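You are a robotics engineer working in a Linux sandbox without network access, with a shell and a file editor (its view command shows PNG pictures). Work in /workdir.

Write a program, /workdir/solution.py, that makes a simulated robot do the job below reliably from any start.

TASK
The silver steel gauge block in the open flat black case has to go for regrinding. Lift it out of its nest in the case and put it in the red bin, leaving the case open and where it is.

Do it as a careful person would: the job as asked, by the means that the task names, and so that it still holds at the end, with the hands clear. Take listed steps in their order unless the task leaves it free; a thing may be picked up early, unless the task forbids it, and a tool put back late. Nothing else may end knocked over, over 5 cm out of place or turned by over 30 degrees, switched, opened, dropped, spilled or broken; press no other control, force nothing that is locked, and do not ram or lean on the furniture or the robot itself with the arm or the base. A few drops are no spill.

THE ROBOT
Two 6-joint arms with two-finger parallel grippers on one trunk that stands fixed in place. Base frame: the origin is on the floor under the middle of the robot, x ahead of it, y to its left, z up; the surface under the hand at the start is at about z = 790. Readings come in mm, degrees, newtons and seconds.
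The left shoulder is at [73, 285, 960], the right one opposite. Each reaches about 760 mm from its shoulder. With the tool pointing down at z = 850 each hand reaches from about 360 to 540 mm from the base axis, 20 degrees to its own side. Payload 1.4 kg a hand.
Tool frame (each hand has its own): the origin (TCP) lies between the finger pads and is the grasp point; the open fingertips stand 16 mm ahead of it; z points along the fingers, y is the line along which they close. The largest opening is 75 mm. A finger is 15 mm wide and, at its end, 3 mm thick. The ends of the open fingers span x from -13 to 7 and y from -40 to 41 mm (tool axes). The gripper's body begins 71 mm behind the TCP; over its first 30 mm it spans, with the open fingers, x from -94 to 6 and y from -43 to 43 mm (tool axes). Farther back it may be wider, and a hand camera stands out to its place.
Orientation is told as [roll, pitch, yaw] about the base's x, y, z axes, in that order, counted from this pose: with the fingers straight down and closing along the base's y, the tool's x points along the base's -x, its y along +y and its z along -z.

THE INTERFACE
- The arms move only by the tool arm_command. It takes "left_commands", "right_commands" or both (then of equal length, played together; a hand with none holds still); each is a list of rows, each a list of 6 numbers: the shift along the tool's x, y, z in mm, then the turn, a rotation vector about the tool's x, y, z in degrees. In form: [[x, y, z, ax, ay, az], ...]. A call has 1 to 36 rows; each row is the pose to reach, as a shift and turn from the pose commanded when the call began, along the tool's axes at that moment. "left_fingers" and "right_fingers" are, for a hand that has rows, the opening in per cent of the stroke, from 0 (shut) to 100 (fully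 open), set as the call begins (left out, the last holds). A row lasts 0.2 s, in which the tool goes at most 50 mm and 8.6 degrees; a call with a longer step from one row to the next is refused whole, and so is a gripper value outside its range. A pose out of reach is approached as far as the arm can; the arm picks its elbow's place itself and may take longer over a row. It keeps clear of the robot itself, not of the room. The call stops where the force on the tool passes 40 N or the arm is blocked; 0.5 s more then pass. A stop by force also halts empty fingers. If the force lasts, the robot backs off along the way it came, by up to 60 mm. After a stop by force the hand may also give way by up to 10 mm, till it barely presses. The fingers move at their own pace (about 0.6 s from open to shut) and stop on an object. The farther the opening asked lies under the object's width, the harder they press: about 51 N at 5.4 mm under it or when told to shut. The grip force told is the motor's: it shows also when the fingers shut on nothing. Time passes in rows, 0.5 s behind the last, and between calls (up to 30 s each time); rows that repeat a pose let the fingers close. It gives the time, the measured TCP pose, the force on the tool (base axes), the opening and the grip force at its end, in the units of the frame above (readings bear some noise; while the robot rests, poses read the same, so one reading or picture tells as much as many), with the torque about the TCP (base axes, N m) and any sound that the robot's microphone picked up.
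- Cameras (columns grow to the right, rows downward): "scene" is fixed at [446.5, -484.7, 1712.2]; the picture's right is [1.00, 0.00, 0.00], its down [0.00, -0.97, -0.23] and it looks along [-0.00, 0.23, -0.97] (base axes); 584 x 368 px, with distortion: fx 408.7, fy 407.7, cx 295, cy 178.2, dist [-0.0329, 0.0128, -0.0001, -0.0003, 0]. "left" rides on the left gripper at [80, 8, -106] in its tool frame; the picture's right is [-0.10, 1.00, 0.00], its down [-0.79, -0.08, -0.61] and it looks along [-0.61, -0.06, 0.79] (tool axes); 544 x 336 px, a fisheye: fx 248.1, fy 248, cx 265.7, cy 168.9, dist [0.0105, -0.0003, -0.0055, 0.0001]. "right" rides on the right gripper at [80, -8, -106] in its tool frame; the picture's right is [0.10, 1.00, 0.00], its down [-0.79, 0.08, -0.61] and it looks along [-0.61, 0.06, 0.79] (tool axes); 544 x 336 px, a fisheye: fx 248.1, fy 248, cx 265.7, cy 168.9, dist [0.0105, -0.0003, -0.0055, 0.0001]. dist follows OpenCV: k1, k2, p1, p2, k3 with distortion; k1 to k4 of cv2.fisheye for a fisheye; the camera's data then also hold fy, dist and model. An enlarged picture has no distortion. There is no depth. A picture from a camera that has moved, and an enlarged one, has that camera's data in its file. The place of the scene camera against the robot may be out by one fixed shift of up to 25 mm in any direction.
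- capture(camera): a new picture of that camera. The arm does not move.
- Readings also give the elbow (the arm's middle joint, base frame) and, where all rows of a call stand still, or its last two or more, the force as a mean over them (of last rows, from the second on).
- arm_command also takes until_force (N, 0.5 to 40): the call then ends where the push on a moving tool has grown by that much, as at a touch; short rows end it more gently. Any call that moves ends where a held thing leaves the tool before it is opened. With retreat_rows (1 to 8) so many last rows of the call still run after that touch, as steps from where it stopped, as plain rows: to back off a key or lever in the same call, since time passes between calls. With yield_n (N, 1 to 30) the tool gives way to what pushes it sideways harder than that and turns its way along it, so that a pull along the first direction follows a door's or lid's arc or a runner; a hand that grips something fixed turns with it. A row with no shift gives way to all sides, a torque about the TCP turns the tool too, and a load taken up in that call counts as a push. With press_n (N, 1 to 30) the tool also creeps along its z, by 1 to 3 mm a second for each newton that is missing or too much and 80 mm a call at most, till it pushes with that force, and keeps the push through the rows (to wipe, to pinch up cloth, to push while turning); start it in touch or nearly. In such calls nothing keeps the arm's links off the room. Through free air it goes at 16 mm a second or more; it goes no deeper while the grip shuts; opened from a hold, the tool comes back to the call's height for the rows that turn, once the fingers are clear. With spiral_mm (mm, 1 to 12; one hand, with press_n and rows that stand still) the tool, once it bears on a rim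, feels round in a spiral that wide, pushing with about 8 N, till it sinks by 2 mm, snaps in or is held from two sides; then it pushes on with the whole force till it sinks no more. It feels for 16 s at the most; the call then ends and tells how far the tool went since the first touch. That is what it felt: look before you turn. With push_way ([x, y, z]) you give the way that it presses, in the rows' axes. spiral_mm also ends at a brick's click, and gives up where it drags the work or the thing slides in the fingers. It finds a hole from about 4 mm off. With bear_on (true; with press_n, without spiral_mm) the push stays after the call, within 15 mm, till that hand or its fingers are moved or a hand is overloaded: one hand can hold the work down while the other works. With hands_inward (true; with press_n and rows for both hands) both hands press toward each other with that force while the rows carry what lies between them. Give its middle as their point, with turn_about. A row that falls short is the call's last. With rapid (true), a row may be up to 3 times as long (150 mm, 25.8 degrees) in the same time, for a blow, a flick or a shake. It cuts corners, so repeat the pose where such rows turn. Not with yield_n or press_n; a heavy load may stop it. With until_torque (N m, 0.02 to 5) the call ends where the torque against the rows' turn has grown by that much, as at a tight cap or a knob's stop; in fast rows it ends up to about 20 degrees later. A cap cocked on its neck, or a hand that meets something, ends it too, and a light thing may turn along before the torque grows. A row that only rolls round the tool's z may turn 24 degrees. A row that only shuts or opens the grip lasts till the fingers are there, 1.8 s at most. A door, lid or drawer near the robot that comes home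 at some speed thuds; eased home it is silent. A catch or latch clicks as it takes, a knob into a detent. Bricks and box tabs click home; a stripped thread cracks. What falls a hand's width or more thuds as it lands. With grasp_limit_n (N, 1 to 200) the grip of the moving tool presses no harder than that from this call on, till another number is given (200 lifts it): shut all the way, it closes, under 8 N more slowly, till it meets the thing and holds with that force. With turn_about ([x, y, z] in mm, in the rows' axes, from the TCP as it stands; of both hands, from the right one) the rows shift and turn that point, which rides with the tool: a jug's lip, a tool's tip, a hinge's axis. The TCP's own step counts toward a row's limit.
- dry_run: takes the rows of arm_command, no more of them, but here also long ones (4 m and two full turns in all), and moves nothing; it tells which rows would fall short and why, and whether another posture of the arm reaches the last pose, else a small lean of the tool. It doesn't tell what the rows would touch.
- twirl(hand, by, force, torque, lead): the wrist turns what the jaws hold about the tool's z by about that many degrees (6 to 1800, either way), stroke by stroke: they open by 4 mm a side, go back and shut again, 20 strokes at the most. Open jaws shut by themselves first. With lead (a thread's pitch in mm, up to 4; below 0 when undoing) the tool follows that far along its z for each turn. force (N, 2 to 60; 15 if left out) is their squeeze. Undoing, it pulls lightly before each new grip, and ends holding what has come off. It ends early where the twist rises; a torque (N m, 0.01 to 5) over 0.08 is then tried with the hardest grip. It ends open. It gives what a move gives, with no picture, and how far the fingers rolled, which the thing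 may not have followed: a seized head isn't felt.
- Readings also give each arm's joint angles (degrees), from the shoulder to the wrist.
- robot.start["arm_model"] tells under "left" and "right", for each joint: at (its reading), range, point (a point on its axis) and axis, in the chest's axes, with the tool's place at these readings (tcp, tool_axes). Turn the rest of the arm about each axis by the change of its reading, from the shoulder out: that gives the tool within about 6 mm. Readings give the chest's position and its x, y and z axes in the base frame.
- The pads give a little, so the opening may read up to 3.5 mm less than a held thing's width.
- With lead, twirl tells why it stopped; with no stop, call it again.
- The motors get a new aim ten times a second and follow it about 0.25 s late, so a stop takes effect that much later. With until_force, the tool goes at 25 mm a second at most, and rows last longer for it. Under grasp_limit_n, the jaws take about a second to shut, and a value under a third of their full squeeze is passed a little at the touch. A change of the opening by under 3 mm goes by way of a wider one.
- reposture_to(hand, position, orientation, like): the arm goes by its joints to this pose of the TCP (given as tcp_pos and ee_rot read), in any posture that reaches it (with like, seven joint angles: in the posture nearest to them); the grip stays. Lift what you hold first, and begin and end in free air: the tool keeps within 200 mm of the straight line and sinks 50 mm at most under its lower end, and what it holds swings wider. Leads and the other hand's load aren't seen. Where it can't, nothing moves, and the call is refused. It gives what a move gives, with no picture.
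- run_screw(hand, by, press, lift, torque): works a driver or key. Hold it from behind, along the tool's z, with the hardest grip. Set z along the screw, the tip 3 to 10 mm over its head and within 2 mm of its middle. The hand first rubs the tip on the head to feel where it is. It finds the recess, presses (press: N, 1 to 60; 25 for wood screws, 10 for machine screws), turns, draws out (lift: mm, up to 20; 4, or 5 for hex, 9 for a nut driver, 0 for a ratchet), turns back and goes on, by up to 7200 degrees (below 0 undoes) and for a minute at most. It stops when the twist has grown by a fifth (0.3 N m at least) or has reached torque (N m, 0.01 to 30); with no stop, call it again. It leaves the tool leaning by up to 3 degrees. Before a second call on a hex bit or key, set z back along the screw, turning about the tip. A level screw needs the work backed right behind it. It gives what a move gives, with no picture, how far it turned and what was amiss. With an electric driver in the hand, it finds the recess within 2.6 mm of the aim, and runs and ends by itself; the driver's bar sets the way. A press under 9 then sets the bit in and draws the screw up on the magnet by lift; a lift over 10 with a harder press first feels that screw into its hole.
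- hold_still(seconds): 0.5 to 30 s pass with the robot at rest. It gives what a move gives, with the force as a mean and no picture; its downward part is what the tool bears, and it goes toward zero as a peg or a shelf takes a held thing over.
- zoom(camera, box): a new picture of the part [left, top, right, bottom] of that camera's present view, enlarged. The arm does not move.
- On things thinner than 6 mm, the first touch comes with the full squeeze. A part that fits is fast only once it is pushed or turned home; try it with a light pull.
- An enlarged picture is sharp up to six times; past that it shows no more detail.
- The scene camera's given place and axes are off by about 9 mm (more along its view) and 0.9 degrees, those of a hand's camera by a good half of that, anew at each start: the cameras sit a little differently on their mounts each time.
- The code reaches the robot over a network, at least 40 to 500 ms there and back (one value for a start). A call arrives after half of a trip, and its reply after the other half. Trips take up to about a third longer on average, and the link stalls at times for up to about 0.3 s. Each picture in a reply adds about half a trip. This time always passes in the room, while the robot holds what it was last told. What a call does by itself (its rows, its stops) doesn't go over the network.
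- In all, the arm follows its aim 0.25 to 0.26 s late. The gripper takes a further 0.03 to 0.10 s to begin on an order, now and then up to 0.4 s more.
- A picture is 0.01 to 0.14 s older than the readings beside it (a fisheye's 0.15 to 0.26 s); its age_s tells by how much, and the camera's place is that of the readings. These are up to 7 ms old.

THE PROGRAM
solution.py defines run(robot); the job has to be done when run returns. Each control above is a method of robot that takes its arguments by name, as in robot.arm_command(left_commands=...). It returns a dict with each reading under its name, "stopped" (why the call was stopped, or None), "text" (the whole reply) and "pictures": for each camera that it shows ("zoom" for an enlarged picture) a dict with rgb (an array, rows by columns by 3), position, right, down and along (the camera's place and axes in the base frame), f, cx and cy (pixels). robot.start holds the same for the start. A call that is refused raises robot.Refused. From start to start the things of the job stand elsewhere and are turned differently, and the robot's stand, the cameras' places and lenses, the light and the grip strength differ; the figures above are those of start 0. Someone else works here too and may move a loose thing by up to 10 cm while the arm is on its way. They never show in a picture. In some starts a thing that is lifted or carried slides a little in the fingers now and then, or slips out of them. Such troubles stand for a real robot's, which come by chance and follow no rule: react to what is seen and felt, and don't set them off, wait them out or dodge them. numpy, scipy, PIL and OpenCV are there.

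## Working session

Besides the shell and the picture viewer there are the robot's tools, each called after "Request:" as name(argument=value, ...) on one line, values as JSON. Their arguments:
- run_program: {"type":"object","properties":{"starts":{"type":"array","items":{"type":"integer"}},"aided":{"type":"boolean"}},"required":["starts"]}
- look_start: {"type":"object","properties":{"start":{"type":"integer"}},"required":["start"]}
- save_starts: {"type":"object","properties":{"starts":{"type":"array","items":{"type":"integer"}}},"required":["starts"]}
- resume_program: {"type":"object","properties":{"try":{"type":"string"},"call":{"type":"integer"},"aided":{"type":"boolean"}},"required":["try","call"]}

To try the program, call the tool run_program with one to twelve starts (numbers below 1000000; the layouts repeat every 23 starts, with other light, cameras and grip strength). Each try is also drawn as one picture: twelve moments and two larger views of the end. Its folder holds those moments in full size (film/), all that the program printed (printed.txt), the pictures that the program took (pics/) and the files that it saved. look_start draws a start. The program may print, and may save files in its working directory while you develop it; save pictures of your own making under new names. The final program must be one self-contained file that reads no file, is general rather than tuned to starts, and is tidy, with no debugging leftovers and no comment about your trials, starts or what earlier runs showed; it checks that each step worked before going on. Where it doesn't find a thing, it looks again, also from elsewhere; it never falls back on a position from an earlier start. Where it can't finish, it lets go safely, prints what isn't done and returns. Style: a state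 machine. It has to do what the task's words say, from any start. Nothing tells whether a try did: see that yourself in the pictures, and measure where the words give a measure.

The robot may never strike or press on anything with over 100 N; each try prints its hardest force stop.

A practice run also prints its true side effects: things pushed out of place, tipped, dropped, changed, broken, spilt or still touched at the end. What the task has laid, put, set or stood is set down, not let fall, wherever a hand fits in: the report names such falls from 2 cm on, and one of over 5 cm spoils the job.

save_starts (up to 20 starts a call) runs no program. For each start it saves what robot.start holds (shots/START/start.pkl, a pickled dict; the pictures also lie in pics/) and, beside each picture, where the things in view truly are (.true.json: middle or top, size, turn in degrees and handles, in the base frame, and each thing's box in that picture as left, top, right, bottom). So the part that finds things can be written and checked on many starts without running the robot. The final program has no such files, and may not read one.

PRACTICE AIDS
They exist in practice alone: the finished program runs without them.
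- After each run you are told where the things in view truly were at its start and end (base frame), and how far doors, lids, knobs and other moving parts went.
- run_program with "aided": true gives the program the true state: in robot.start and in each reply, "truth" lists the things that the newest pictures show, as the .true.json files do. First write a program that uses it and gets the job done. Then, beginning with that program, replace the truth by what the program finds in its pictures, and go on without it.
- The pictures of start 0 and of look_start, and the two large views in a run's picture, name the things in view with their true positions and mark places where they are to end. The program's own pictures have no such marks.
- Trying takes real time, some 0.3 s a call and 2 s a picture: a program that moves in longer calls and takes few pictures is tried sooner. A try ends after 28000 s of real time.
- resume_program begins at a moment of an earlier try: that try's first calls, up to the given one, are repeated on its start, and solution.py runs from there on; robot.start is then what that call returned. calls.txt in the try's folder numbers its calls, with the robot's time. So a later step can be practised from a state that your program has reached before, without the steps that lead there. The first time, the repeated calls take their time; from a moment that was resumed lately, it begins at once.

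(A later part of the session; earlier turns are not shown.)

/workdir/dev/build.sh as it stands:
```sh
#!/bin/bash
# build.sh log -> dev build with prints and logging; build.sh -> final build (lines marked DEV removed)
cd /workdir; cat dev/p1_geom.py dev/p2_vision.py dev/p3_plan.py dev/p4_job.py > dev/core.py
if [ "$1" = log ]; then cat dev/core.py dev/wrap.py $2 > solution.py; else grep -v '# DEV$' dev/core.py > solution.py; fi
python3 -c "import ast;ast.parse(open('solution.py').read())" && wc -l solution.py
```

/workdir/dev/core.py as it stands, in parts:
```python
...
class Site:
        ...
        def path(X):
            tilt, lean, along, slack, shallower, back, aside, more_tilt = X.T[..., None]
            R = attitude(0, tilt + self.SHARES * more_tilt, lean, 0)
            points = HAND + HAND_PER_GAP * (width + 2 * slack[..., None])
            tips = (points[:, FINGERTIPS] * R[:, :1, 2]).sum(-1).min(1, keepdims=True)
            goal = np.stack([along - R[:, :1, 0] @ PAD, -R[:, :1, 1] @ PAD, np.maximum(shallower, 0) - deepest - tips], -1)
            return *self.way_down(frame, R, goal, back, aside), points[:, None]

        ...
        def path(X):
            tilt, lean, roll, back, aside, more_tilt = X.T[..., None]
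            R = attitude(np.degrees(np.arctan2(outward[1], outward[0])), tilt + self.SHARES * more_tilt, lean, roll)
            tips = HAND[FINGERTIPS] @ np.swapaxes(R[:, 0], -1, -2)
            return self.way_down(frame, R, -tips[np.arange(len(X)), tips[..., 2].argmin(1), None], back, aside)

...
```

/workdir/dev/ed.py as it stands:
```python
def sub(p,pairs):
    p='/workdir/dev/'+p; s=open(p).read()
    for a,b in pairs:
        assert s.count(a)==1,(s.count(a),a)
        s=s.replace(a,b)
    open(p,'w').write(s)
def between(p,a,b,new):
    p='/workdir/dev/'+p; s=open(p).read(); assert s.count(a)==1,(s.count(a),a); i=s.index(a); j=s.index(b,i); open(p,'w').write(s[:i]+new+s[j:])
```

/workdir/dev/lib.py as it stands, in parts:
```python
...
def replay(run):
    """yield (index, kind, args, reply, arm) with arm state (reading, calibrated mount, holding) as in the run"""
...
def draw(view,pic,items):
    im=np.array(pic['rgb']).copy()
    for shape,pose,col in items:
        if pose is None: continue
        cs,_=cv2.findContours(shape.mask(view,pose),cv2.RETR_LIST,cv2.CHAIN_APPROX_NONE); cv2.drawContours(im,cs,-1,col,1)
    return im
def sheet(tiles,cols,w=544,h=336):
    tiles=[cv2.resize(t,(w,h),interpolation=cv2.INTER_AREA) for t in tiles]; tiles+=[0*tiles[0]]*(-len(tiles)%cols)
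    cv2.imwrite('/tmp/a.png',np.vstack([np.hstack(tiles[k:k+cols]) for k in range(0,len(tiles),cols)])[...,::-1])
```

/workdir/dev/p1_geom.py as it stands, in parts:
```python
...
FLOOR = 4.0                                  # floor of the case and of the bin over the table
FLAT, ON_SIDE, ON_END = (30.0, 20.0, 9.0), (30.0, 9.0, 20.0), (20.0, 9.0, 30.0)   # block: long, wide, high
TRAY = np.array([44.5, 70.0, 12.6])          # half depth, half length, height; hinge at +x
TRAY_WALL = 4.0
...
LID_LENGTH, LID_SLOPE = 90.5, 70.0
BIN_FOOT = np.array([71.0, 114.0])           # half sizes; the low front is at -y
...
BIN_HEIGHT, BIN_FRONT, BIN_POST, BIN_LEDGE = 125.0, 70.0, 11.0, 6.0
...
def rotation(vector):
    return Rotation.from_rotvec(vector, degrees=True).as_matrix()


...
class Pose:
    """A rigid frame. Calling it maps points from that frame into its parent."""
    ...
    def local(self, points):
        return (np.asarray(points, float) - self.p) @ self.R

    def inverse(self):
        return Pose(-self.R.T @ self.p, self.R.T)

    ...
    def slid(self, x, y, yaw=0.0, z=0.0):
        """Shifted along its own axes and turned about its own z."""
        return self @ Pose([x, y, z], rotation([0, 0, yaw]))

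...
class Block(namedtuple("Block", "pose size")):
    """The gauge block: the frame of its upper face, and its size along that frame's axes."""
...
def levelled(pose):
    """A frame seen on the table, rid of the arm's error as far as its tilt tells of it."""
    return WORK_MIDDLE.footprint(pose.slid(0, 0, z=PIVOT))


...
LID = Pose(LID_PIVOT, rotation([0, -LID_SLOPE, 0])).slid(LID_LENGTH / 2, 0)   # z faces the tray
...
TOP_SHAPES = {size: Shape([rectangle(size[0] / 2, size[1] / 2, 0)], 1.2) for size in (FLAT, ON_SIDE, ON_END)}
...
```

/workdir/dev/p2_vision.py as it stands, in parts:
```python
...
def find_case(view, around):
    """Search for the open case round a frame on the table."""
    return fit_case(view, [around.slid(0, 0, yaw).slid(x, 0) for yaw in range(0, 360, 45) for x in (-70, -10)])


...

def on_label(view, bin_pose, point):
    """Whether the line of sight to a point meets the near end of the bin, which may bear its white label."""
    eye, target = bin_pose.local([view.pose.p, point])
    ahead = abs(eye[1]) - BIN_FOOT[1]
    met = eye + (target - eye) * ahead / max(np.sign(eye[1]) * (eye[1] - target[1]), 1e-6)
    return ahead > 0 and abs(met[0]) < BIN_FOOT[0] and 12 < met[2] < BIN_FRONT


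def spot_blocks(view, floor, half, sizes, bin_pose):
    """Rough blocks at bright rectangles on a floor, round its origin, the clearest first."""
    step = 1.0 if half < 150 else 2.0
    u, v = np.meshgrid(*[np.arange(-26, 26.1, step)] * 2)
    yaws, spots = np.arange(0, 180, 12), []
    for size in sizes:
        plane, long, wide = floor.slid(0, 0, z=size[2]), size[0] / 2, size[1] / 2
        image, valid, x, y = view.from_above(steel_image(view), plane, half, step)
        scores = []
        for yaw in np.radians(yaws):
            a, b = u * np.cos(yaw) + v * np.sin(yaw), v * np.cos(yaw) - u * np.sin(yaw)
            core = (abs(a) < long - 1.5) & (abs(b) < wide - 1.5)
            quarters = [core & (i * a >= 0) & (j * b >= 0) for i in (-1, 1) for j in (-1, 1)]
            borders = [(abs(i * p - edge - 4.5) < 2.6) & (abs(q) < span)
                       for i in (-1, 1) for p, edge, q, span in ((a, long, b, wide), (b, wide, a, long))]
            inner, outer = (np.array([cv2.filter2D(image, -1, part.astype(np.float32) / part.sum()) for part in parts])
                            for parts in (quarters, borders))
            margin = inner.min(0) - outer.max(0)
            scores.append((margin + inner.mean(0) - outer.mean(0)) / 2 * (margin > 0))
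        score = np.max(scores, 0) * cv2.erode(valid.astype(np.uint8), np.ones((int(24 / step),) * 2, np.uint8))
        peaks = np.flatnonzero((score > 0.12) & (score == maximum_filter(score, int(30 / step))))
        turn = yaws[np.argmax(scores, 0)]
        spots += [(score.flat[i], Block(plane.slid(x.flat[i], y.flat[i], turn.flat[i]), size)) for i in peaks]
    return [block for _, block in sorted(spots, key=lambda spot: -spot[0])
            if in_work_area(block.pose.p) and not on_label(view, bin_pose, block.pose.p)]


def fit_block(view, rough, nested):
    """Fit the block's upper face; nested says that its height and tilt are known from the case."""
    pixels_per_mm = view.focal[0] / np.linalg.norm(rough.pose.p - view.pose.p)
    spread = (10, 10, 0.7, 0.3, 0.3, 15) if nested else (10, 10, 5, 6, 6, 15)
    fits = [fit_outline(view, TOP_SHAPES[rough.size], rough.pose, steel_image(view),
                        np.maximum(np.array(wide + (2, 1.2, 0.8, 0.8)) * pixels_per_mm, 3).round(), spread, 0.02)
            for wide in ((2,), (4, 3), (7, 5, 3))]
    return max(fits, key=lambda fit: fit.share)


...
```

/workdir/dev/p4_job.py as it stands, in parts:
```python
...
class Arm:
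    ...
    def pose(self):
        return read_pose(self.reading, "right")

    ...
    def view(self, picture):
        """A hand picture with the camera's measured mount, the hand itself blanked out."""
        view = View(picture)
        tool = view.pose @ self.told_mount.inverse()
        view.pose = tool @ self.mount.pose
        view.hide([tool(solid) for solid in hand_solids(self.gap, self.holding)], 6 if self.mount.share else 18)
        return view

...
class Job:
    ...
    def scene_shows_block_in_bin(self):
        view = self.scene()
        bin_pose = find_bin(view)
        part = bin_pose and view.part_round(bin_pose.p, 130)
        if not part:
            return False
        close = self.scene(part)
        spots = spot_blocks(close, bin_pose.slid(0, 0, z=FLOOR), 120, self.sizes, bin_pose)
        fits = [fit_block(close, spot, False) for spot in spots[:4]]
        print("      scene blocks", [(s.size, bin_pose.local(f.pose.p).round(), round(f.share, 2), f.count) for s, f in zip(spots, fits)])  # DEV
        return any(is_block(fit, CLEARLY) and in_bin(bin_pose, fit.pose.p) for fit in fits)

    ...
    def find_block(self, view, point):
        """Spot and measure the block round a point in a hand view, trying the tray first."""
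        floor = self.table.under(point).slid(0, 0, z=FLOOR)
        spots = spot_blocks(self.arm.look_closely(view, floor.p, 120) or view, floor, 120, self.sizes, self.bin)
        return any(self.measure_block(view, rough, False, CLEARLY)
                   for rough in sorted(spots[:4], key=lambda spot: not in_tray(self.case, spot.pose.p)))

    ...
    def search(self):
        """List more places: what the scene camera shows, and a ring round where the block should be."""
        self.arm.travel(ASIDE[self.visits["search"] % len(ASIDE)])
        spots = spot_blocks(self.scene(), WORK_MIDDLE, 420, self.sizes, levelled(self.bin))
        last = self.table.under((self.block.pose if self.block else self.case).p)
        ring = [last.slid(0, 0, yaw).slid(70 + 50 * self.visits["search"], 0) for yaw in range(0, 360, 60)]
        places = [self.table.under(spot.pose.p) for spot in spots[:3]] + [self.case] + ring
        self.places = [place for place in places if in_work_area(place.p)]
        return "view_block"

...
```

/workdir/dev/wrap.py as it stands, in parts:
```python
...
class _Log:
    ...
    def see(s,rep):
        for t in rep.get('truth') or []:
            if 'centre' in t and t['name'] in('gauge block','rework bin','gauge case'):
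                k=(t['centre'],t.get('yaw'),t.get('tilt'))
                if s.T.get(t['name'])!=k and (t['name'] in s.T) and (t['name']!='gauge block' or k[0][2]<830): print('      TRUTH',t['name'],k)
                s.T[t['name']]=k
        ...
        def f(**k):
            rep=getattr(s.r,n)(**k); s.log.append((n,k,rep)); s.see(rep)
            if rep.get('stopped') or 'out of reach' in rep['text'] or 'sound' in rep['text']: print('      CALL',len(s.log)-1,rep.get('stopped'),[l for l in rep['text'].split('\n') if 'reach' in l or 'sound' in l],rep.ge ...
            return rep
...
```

```bash
cd /workdir && cat dev/pics.py dev/lib.py dev/showlog.py; python3 dev/showlog.py runs/023_start58 48 80 | cut -c1-160
```

```text
import sys; sys.path.insert(0,'dev')
from lib import *
L=pickle.load(open(f'runs/{sys.argv[1]}/log.pkl','rb'))
tiles=[]
for i in map(int,sys.argv[3:]):
    for c,p in L[i][2]['pictures'].items():
        im=np.array(p['rgb']).copy(); h,w=im.shape[:2]
        s=min(544/w,420/h); im=cv2.resize(im,None,fx=s,fy=s,interpolation=cv2.INTER_AREA)
        t=np.zeros((420,544,3),np.uint8); t[:im.shape[0],:im.shape[1]]=im
        cv2.putText(t,str(i),(5,20),0,0.7,(0,255,0),2); tiles.append(t)
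sheet(tiles,int(sys.argv[2]),544,420)
import sys,pickle,glob,time,json; sys.path.insert(0,'dev')
from core import *
import core
np.set_printoptions(suppress=True,precision=1,linewidth=220,legacy='1.25')
class Rb:
    def capture(s,camera): return s.rep
def replay(run):
    """yield (index, kind, args, reply, arm) with arm state (reading, calibrated mount, holding) as in the run"""
    L=pickle.load(open(f'runs/{run}/log.pkl','rb')); r=Rb(); r.start=L[0][2]; a=Arm(r)
    for i,(n,k,rep) in enumerate(L):
        if n=='arm_command':
            a.reading=rep; a.holding=5<a.gap<35 and rep['right_gripper_force']>20
        if n=='capture' and k['camera']=='right' and a.mount.share<0.95 and a.gap>70:
            r.rep=rep; a.calibrate()
        yield i,n,k,rep,a
def draw(view,pic,items):
    im=np.array(pic['rgb']).copy()
    for shape,pose,col in items:
        if pose is None: continue
        cs,_=cv2.findContours(shape.mask(view,pose),cv2.RETR_LIST,cv2.CHAIN_APPROX_NONE); cv2.drawContours(im,cs,-1,col,1)
    return im
def sheet(tiles,cols,w=544,h=336):
    tiles=[cv2.resize(t,(w,h),interpolation=cv2.INTER_AREA) for t in tiles]; tiles+=[0*tiles[0]]*(-len(tiles)%cols)
    cv2.imwrite('/tmp/a.png',np.vstack([np.hstack(tiles[k:k+cols]) for k in range(0,len(tiles),cols)])[...,::-1])
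import pickle,sys,numpy as np
np.set_printoptions(suppress=True,legacy='1.25')
L=pickle.load(open(sys.argv[1]+'/log.pkl','rb'))
a,b=int(sys.argv[2]),int(sys.argv[3])
for i,(n,k,r) in enumerate(L):
    if a<=i<=b:
        kk={x:(len(v) if 'commands' in x else v) for x,v in k.items()}
        blk=[(t.get('centre'),t.get('yaw'),t.get('tilt')) for t in r.get('truth') or [] if t['name']=='gauge block']
        print(i,n,kk,r.get('time'),r.get('right_tcp_pos'),r.get('right_ee_rot'),'F',r.get('right_force'),'gap',r.get('right_finger_gap'),r.get('right_gripper_force'),blk,r.get('stopped') or '')
        if len(sys.argv)>4: print(r['text'])
48 arm_command {'right_commands': 5} 62.8 [539.7, -53.9, 803.0] [0.0, -20.1, 6.8] F [0.1, 1.1, 0.9] gap 34.5 0.2 [([537.0, -42.0, 798.0], -84.0, 0)] 
49 arm_command {'right_commands': 3} 64.2 [539.1, -54.8, 800.6] [-0.1, -20.2, 6.8] F [-1.3, -0.1, 2.3] gap 34.3 0.1 [([537.0, -42.0, 798.0], -84.0, 0)] 
50 arm_command {'right_commands': 3} 65.7 [538.8, -54.3, 800.8] [0.0, -20.2, 6.8] F [4.3, 2.0, 0.6] gap 34.5 0.1 [([537.0, -42.0, 798.0], -84.0, 0)] 
51 capture {'camera': 'right'} None None None F None gap None None [([537.0, -42.0, 798.0], -84.0, 0)] 
52 arm_command {'right_commands': 4, 'right_fingers': 0.0} 68.0 [539.0, -54.6, 800.7] [-0.2, -20.3, 6.8] F [4.9, 2.5, 0.2] gap 18.9 52.2 [([537.0, -41.0, 799.0]
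53 arm_command {'right_commands': 5} 69.8 [540.2, -54.1, 827.4] [-0.2, -19.7, 6.9] F [2.7, 1.3, -1.4] gap 18.9 52.3 [([537.0, -41.0, 824.0], -84.0, 1)] 
54 arm_command {'right_commands': 8} 72.3 [518.8, -59.1, 960.4] [-0.2, -23.9, 7.0] F [7.2, 4.8, 0.6] gap 18.9 52.5 [([516.0, -48.0, 958.0], -84.0, 4)] 
55 arm_command {'right_commands': 4} 73.9 [521.8, -70.3, 966.4] [-0.6, -24.7, 9.0] F [0.2, 2.6, 0.3] gap 18.9 51.6 [([518.0, -57.0, 965.0], -82.0, 4)] 
56 arm_command {'right_commands': 4, 'right_fingers': 29.333333333333332} 75.5 [522.5, -70.1, 967.5] [-0.5, -24.8, 9.3] F [-1.1, 0.2, -1.0] gap 21.9 0.1 [([523.
57 arm_command {'right_commands': 22} 80.8 [234.9, -444.0, 1025.4] [-0.3, -1.9, -39.5] F [-1.6, 2.4, -2.9] gap 21.9 0.0 [([523.0, -57.0, 803.0], -77.0, 19)] 
58 arm_command {'right_commands': 4, 'right_fingers': 100.0} 82.6 [234.7, -444.3, 1025.3] [-0.1, -1.9, -39.4] F [1.0, 0.0, -1.1] gap 75.0 0.0 [([523.0, -57.0, 8
59 capture {'camera': 'scene'} None None None F None gap None None [([523.0, -57.0, 803.0], -77.0, 19)] 
60 zoom {'camera': 'scene', 'box': [221, 198, 334, 310]} None None None F None gap None None [([523.0, -57.0, 803.0], -77.0, 19)] 
61 arm_command {'right_commands': 19} 89.1 [463.9, -96.0, 992.6] [0.3, -12.9, 26.6] F [3.7, 0.9, 2.6] gap 75.0 0.2 [([523.0, -57.0, 803.0], -77.0, 19)] 
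62 capture {'camera': 'right'} None None None F None gap None None [([523.0, -57.0, 803.0], -77.0, 19)] 
63 zoom {'camera': 'right', 'box': [181, 0, 357, 155]} None None None F None gap None None [([523.0, -57.0, 803.0], -77.0, 19)] 
64 zoom {'camera': 'right', 'box': [167, 51, 247, 131]} None None None F None gap None None [([523.0, -57.0, 803.0], -77.0, 19)] 
65 zoom {'camera': 'right', 'box': [189, 60, 269, 140]} None None None F None gap None None [([523.0, -57.0, 803.0], -77.0, 19)] 
66 zoom {'camera': 'right', 'box': [171, 53, 251, 133]} None None None F None gap None None [([523.0, -57.0, 803.0], -77.0, 19)] 
67 zoom {'camera': 'right', 'box': [213, 71, 293, 151]} None None None F None gap None None [([523.0, -57.0, 803.0], -77.0, 19)] 
68 arm_command {'right_commands': 4} 94.9 [500.2, -116.6, 989.2] [0.2, -17.0, 22.3] F [-3.2, -1.5, -1.7] gap 75.0 0.1 [([523.0, -57.0, 803.0], -77.0, 19)] 
69 capture {'camera': 'right'} None None None F None gap None None [([523.0, -57.0, 803.0], -77.0, 19)] 
70 zoom {'camera': 'right', 'box': [181, 0, 356, 150]} None None None F None gap None None [([523.0, -57.0, 803.0], -77.0, 19)] 
71 zoom {'camera': 'right', 'box': [196, 31, 276, 111]} None None None F None gap None None [([523.0, -57.0, 803.0], -77.0, 19)] 
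72 zoom {'camera': 'right', 'box': [199, 33, 279, 113]} None None None F None gap None None [([523.0, -57.0, 803.0], -77.0, 19)] 
73 zoom {'camera': 'right', 'box': [248, 54, 328, 134]} None None None F None gap None None [([523.0, -57.0, 803.0], -77.0, 19)] 
74 zoom {'camera': 'right', 'box': [269, 9, 349, 89]} None None None F None gap None None [([523.0, -57.0, 803.0], -77.0, 19)] 
75 arm_command {'right_commands': 21} 103.8 [594.2, -409.6, 996.5] [-43.3, -10.9, 23.6] F [3.3, 0.2, 2.3] gap 75.0 0.1 [([523.0, -57.0, 803.0], -77.0, 19)] 
76 capture {'camera': 'right'} None None None F None gap None None [([523.0, -57.0, 803.0], -77.0, 19)] 
77 zoom {'camera': 'right', 'box': [355, 0, 544, 158]} None None None F None gap None None [([523.0, -57.0, 803.0], -77.0, 19)] 
78 zoom {'camera': 'right', 'box': [427, 0, 507, 49]} None None None F None gap None None [([523.0, -57.0, 803.0], -77.0, 19)] 
79 zoom {'camera': 'right', 'box': [428, 0, 508, 48]} None None None F None gap None None [([523.0, -57.0, 803.0], -77.0, 19)] 
80 zoom {'camera': 'right', 'box': [400, 0, 480, 47]} None None None F None gap None None [([523.0, -57.0, 803.0], -77.0, 19)] 
```

```bash
cd /workdir && python3 dev/pics.py 023_start58 3 59 62 63 69 70 74
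```

```text
(no output)
```

View /tmp/a.png

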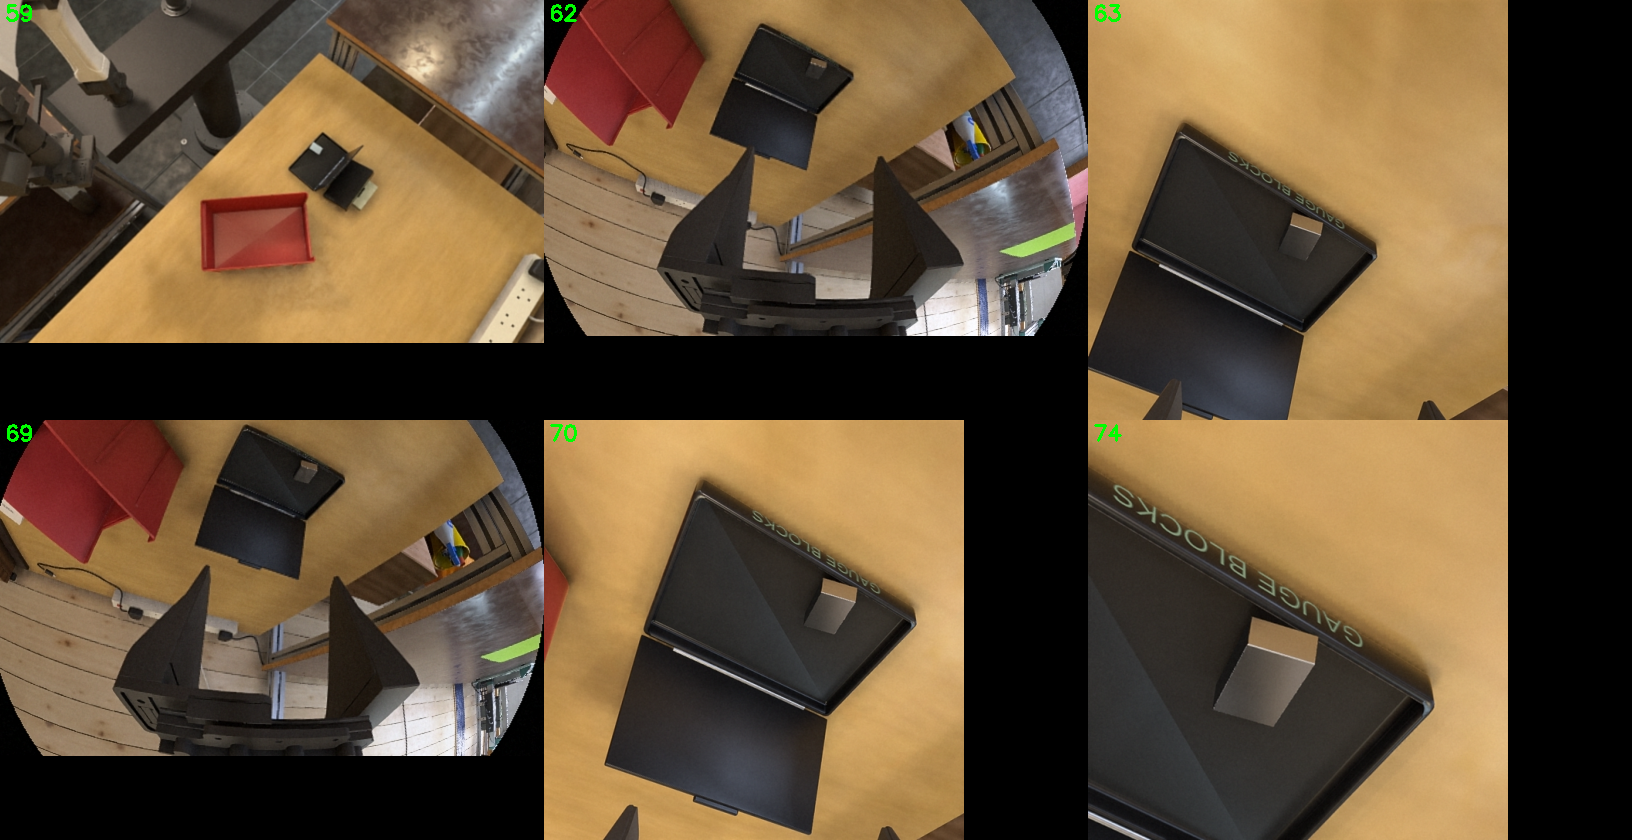

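```bash
cd /workdir/dev && python3 - <<'E'
from ed import *
between('p2_vision.py','def on_label(','def spot_blocks(','''def on_decoy(view, point, case, bin_pose):
    """Whether the line of sight to a point meets the bin's white label or the lid with its bright hinge."""
    label = Pose([0, -BIN_FOOT[1], BIN_FRONT / 2 + 6], rotation([90, 0, 0]))
    decoys = [(bin_pose.slid(0, 0, yaw) @ label, (BIN_FOOT[0], BIN_FRONT / 2 - 6)) for yaw in (0, 180)]
    for frame, half in decoys + ([(case @ LID, (LID_LENGTH / 2 + 6, TRAY[1]))] if case else []):
        eye, target = frame.local([view.pose.p, point])
        if eye[2] > max(target[2], 0) and (abs(eye + (target - eye) * eye[2] / (eye[2] - target[2]))[:2] < half).all():
            return True
    return False


''')
sub('p2_vision.py',[
("def spot_blocks(view, floor, half, sizes, bin_pose):","def spot_blocks(view, floor, half, sizes, case, bin_pose):"),
("not on_label(view, bin_pose, block.pose.p)]","not on_decoy(view, block.pose.p, case, bin_pose)]"),
("def fit_block(view, rough, nested):",'''def leaning(view, spot):
    """The ways in which a block seen at a spot may be leaning on a wall of the tray."""
    sight = spot.pose.p - view.pose.p
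    middle = spot.pose.p + sight * (LEANING_HEIGHT - spot.size[2]) / (sight @ spot.pose.R[:, 2])
    tilts = [sign * LEANING_TILT * axis for axis in np.eye(3)[:2] for sign in (-1, 1)]
    return [Block(Pose(middle, spot.pose.slid(0, 0, yaw).R @ rotation(tilt)), FLAT) for yaw in (0, 90) for tilt in tilts]


def fit_block(view, rough, nested):'''),
])
sub('p1_geom.py',[("TRAY = np.array","LEANING_HEIGHT, LEANING_TILT = 13.0, 22.0    # of the block's top when one edge rests on the tray's wall\nTRAY = np.array")])
sub('p4_job.py',[("120, self.sizes, bin_pose)","120, self.sizes, None, bin_pose)"),("floor, 120, self.sizes, self.bin)","floor, 120, self.sizes, self.case, self.bin)"),("420, self.sizes, levelled(self.bin))","420, self.sizes, levelled(self.case), levelled(self.bin))")])
E
cd /workdir && dev/build.sh log dev/inject.py && cat > dev/t25.py <<'E'
# leaning block: spots + hypotheses on the wide zooms of a run
import sys; sys.path.insert(0,'dev')
from lib import *
run=sys.argv[1]; lo=int(sys.argv[2]); hi=int(sys.argv[3]); tiles=[]; case=None; last=None
for i,n,k,rep,a in replay(run):
    if n=='capture' and k['camera']=='right' and lo<=i<=hi:
        v=a.view(rep['pictures']['right']); last=i
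        T={t['name']:t for t in rep.get('truth') or [] if 'centre' in t}
        case='gauge case' in T and find_case(v,Pose([*T['gauge case']['centre'][:2],790]))
        if case: tb=T.get('gauge block'); tc=np.array(T['gauge case']['centre'])
    if n=='zoom' and k['camera']=='right' and last==i-1 and case and tb:
        z=a.view(rep['pictures']['zoom']); floor=case.slid(0,0,z=FLOOR); t0=time.time()
        spots=spot_blocks(z,floor,120,(FLAT,ON_SIDE,ON_END),case,Pose([0,900,790]))
        print(i,'true in case',np.array(tb['centre'])-tc+[0,0,6],tb['yaw'],tb['tilt'],f'{time.time()-t0:.1f}s'); items=[]
        for s in spots[:4]:
            t0=time.time(); f0=fit_block(z,s,False); fl=max((fit_block(z,h,False) for h in leaning(z,s)),key=lambda f:f.share)
            rel=case.inverse()@fl.pose
            print('   ',s.size,case.local(s.pose.p).round(),round(f0.share,2),'lean',round(fl.share,2),fl.count,rel.p.round(1),'normal',rel.R[:,2].round(2)*100,f'{time.time()-t0:.1f}s')
            items+=[(TOP_SHAPES[FLAT],fl.pose,(0,255,0) if fl.share>=.9 else (255,0,0))]
        tiles.append(draw(z,rep['pictures']['zoom'],items))
sheet(tiles[:9],3,544,480)
E
python3 dev/t25.py 023_start58 60 200
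```

```text
1434 solution.py
      fingers (0.99, 115, array([ 7.4, -4.3,  1.9, -0.1, -0.1,  0.1]))
63 true in case [-27.  20.  13.] -77.0 19 0.7s
    (20.0, 9.0, 30.0) [-42.  16.  34.] 0.96 lean 0.85 70 [-26.1  23.3  19.8] normal [-36.  -4.  93.] 0.1s
    (30.0, 9.0, 20.0) [-35.  22.  24.] 0.73 lean 0.85 70 [-26.   23.3  19.7] normal [-36.  -5.  93.] 0.1s
    (30.0, 20.0, 9.0) [-19.  27.  13.] 0.91 lean 1.0 82 [-21.3  23.9  22.2] normal [21.  4. 98.] 0.1s
    (20.0, 9.0, 30.0) [ 39. -76.  34.] 0.26 lean 0.28 22 [ 59.4 -76.6  17.8] normal [-20.  34.  92.] 0.1s
70 true in case [-27.  20.  13.] -77.0 19 0.8s
    (20.0, 9.0, 30.0) [-39.  17.  34.] 0.33 lean 0.71 58 [-29.6  24.6  16.7] normal [ -4. -36.  93.] 0.1s
    (30.0, 20.0, 9.0) [-27.  28.  13.] 0.72 lean 0.68 56 [-30.2  23.5  19.1] normal [37.  0. 93.] 0.1s
    (30.0, 9.0, 20.0) [-35.  23.  24.] 0.23 lean 0.7 57 [-29.4  24.8  16.2] normal [ -4. -36.  93.] 0.2s
    (20.0, 9.0, 30.0) [15. 40. 34.] 0.57 lean 0.55 45 [26.1 46.6 17.4] normal [-37.  -0.  93.] 0.2s
100 true in case [-27.  20.  13.] -77.0 19 0.9s
    (20.0, 9.0, 30.0) [-49.  13.  34.] 0.89 lean 0.83 68 [-33.1  20.1  18.2] normal [-35.  -0.  94.] 0.2s
    (30.0, 9.0, 20.0) [-43.  18.  24.] 0.77 lean 0.83 68 [-32.8  20.3  17.9] normal [-35.  -0.  94.] 0.2s
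    (30.0, 20.0, 9.0) [-30.  24.  13.] 0.28 lean 0.4 33 [-34.5  17.5  15.7] normal [ 23. -36.  90.] 0.2s
    (20.0, 9.0, 30.0) [ 28. -78.  34.] 0.17 lean 0.21 17 [ 46.  -79.6  17.4] normal [35. 15. 92.] 0.2s
107 true in case [-27.  20.  13.] -77.0 19 0.8s
    (20.0, 9.0, 30.0) [-40.  18.  34.] 0.59 lean 0.74 61 [-30.8  23.   20.3] normal [ -4. -35.  94.] 0.1s
    (30.0, 9.0, 20.0) [-37.  22.  24.] 0.78 lean 0.74 61 [-30.7  23.   20.1] normal [ -3. -36.  93.] 0.1s
    (30.0, 20.0, 9.0) [-28.  28.  13.] 0.3 lean 0.34 28 [-26.4  25.5  17.2] normal [-23.  30.  93.] 0.1s
    (20.0, 9.0, 30.0) [14. 42. 34.] 0.59 lean 0.57 47 [25.7 47.  15.3] normal [39. -4. 92.] 0.1s
114 true in case [-27.  20.  13.] -77.0 19 0.8s
    (20.0, 9.0, 30.0) [-40.  18.  34.] 0.5 lean 0.74 61 [-30.5  23.7  19. ] normal [ -3. -34.  94.] 0.1s
    (30.0, 20.0, 9.0) [-28.  28.  13.] 0.37 lean 0.35 29 [-30.4  28.   17.7] normal [ 22. -27.  94.] 0.1s
    (30.0, 9.0, 20.0) [-37.  22.  24.] 0.77 lean 0.74 61 [-30.5  23.6  19. ] normal [ -2. -34.  94.] 0.1s
    (30.0, 9.0, 20.0) [19. 41. 24.] 0.55 lean 0.57 47 [24.3 46.4 17. ] normal [33. -3. 95.] 0.1s
121 true in case [-27.  20.  13.] -77.0 19 0.8s
127 true in case [-27.  20.  13.] -77.0 19 0.8s
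    (20.0, 9.0, 30.0) [-53.  11.  34.] 0.98 lean 1.0 82 [-40.1  17.3  16.8] normal [50.  9. 86.] 0.1s
    (30.0, 9.0, 20.0) [-44.  17.  24.] 0.69 lean 1.0 82 [-40.   17.4  16.7] normal [50.  9. 86.] 0.1s
    (30.0, 20.0, 9.0) [-27.  22.  13.] 1.0 lean 1.0 82 [-30.3  18.8  21.5] normal [24.  4. 97.] 0.1s
    (30.0, 20.0, 9.0) [-33.  51.  13.] 0.52 lean 0.59 48 [-39.8  48.4  16.3] normal [-5. 25. 97.] 0.1s
134 true in case [-27.  20.  13.] -77.0 19 0.7s
    (30.0, 20.0, 9.0) [-28.  25.  13.] 0.8 lean 1.0 82 [-28.   19.3  20.8] normal [25.  4. 97.] 0.1s
    (20.0, 9.0, 30.0) [-47.   9.  34.] 0.85 lean 0.65 53 [-34.   20.8  18.1] normal [-39.   5.  92.] 0.1s
    (30.0, 9.0, 20.0) [-39.  17.  24.] 0.36 lean 0.63 52 [-34.   21.1  17.7] normal [-40.   7.  91.] 0.1s
    (30.0, 9.0, 20.0) [120. -59.  24.] 0.52 lean 0.44 32 [134.8 -61.2  19. ] normal [-7. 41. 91.] 0.1s
141 true in case [-27.  20.  13.] -77.0 19 0.7s
    (20.0, 9.0, 30.0) [120. -56.  34.] 0.43 lean 0.39 32 [135.4 -47.2  17.6] normal [-39.  -3.  92.] 0.1s
    (20.0, 9.0, 30.0) [-19. -53.  34.] 0.48 lean 0.52 43 [-13.6 -52.   16.4] normal [36.  1. 93.] 0.1s
    (30.0, 9.0, 20.0) [-13. -47.  24.] 0.48 lean 0.51 42 [-13.6 -52.   16.3] normal [36.  0. 93.] 0.1s
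    (30.0, 20.0, 9.0) [ -4. -43.  13.] 0.27 lean 0.43 35 [ -6.1 -51.9  16. ] normal [ -1. -39.  92.] 0.1s
148 true in case [-27.  20.  13.] -77.0 19 0.8s
    (30.0, 9.0, 20.0) [23. 39. 24.] 0.53 lean 0.51 42 [24.3 40.  16.5] normal [-36.  -0.  93.] 0.1s
    (20.0, 9.0, 30.0) [18. 38. 34.] 0.54 lean 0.54 44 [24.5 48.2 17.2] normal [-10.  29.  95.] 0.1s
    (30.0, 20.0, 9.0) [26. 45. 13.] 0.51 lean 0.54 44 [25.1 44.6 17.3] normal [35. -5. 93.] 0.1s
    (30.0, 9.0, 20.0) [120. 120.  24.] 0.39 lean 0.32 26 [123.  128.1  16.6] normal [-17.  32.  93.] 0.1s
155 true in case [-27.  20.  13.] -77.0 19 0.7s
    (30.0, 9.0, 20.0) [-2. 50. 24.] 0.14 lean 0.16 13 [ 1.6 53.1 17.2] normal [ 26. -24.  94.] 0.1s
    (20.0, 9.0, 30.0) [-8. 49. 34.] 0.22 lean 0.33 27 [ 1.2 53.4 16.6] normal [-41.   9.  91.] 0.1s
    (30.0, 9.0, 20.0) [29. 48. 24.] 0.36 lean 0.74 52 [37.7 44.8 17. ] normal [ 38. -32.  87.] 0.1s
163 true in case [-27.  20.  13.] -77.0 19 0.7s
    (20.0, 9.0, 30.0) [-12.  33.  34.] 0.83 lean 0.55 45 [-2.1 40.7 17. ] normal [-7. 41. 91.] 0.1s
    (30.0, 9.0, 20.0) [-8. 37. 24.] 0.73 lean 0.55 45 [-2.  40.7 16.9] normal [-8. 41. 91.] 0.1s
    (30.0, 20.0, 9.0) [ 0. 44. 13.] 0.26 lean 0.37 30 [-3.2 43.5 16.8] normal [ 31. -21.  93.] 0.1s
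    (30.0, 20.0, 9.0) [104. 119.  13.] 0.3 lean 0.32 26 [ 99.5 112.2  15.9] normal [-14.  33.  93.] 0.1s
170 true in case [-27.  20.  13.] -77.0 19 0.7s
    (20.0, 9.0, 30.0) [-40.  17.  34.] 0.91 lean 0.77 63 [-30.3  23.1  20.4] normal [-38.  -9.  92.] 0.1s
    (30.0, 9.0, 20.0) [-37.  22.  24.] 0.81 lean 0.78 64 [-30.3  23.1  20.4] normal [-37.  -9.  92.] 0.1s
    (30.0, 20.0, 9.0) [-28.  28.  13.] 0.3 lean 0.35 29 [-30.5  26.7  16.9] normal [-26. -26.  93.] 0.1s
    (30.0, 9.0, 20.0) [19. 42. 24.] 0.53 lean 0.56 46 [28.7 47.2 18.2] normal [-38.  -3.  92.] 0.1s
177 true in case [-27.  20.  13.] -77.0 19 0.7s
    (20.0, 9.0, 30.0) [-41.  17.  34.] 0.89 lean 0.74 61 [-30.8  23.2  19.3] normal [ -2. -35.  94.] 0.1s
    (30.0, 9.0, 20.0) [-36.  21.  24.] 0.22 lean 0.77 63 [-30.7  23.1  19.5] normal [ -5. -35.  93.] 0.1s
    (30.0, 20.0, 9.0) [-28.  27.  13.] 0.35 lean 0.41 34 [-27.8  27.9  17.3] normal [ 21. -37.  91.] 0.1s
    (20.0, 9.0, 30.0) [13. 41. 34.] 0.63 lean 0.55 45 [24.8 46.4 16.2] normal [35. -5. 93.] 0.1s
184 true in case [-27.  20.  13.] -77.0 19 0.7s
    (20.0, 9.0, 30.0) [-41.  16.  34.] 0.8 lean 0.7 57 [-29.9  24.2  16. ] normal [ -3. -35.  94.] 0.1s
    (30.0, 20.0, 9.0) [-29.  27.  13.] 0.37 lean 0.44 36 [-30.2  27.5  17.9] normal [ 20. -29.  94.] 0.1s
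    (30.0, 9.0, 20.0) [-36.  22.  24.] 0.34 lean 0.71 58 [-29.8  24.3  15.6] normal [ -3. -35.  94.] 0.1s
    (20.0, 9.0, 30.0) [13. 39. 34.] 0.61 lean 0.56 46 [19.9 50.2 17.1] normal [33. -6. 94.] 0.1s
191 true in case [-27.  20.  13.] -77.0 19 0.7s
    (20.0, 9.0, 30.0) [21. 34. 34.] 0.52 lean 0.51 42 [26.7 48.2 16.8] normal [-6. 31. 95.] 0.1s
    (30.0, 9.0, 20.0) [26. 37. 24.] 0.53 lean 0.5 41 [26.2 47.6 17.6] normal [-7. 31. 95.] 0.1s
    (30.0, 20.0, 9.0) [28. 43. 13.] 0.51 lean 0.5 41 [25.8 47.1 18.3] normal [-8. 31. 95.] 0.1s
    (20.0, 9.0, 30.0) [102. 117.  34.] 0.37 lean 0.35 29 [113.  138.4  17.2] normal [-28. -23.  93.] 0.1s
198 true in case [-27.  20.  13.] -77.0 19 0.7s
```

```bash
cd /workdir && dev/build.sh log
```

```text
1410 solution.py
```

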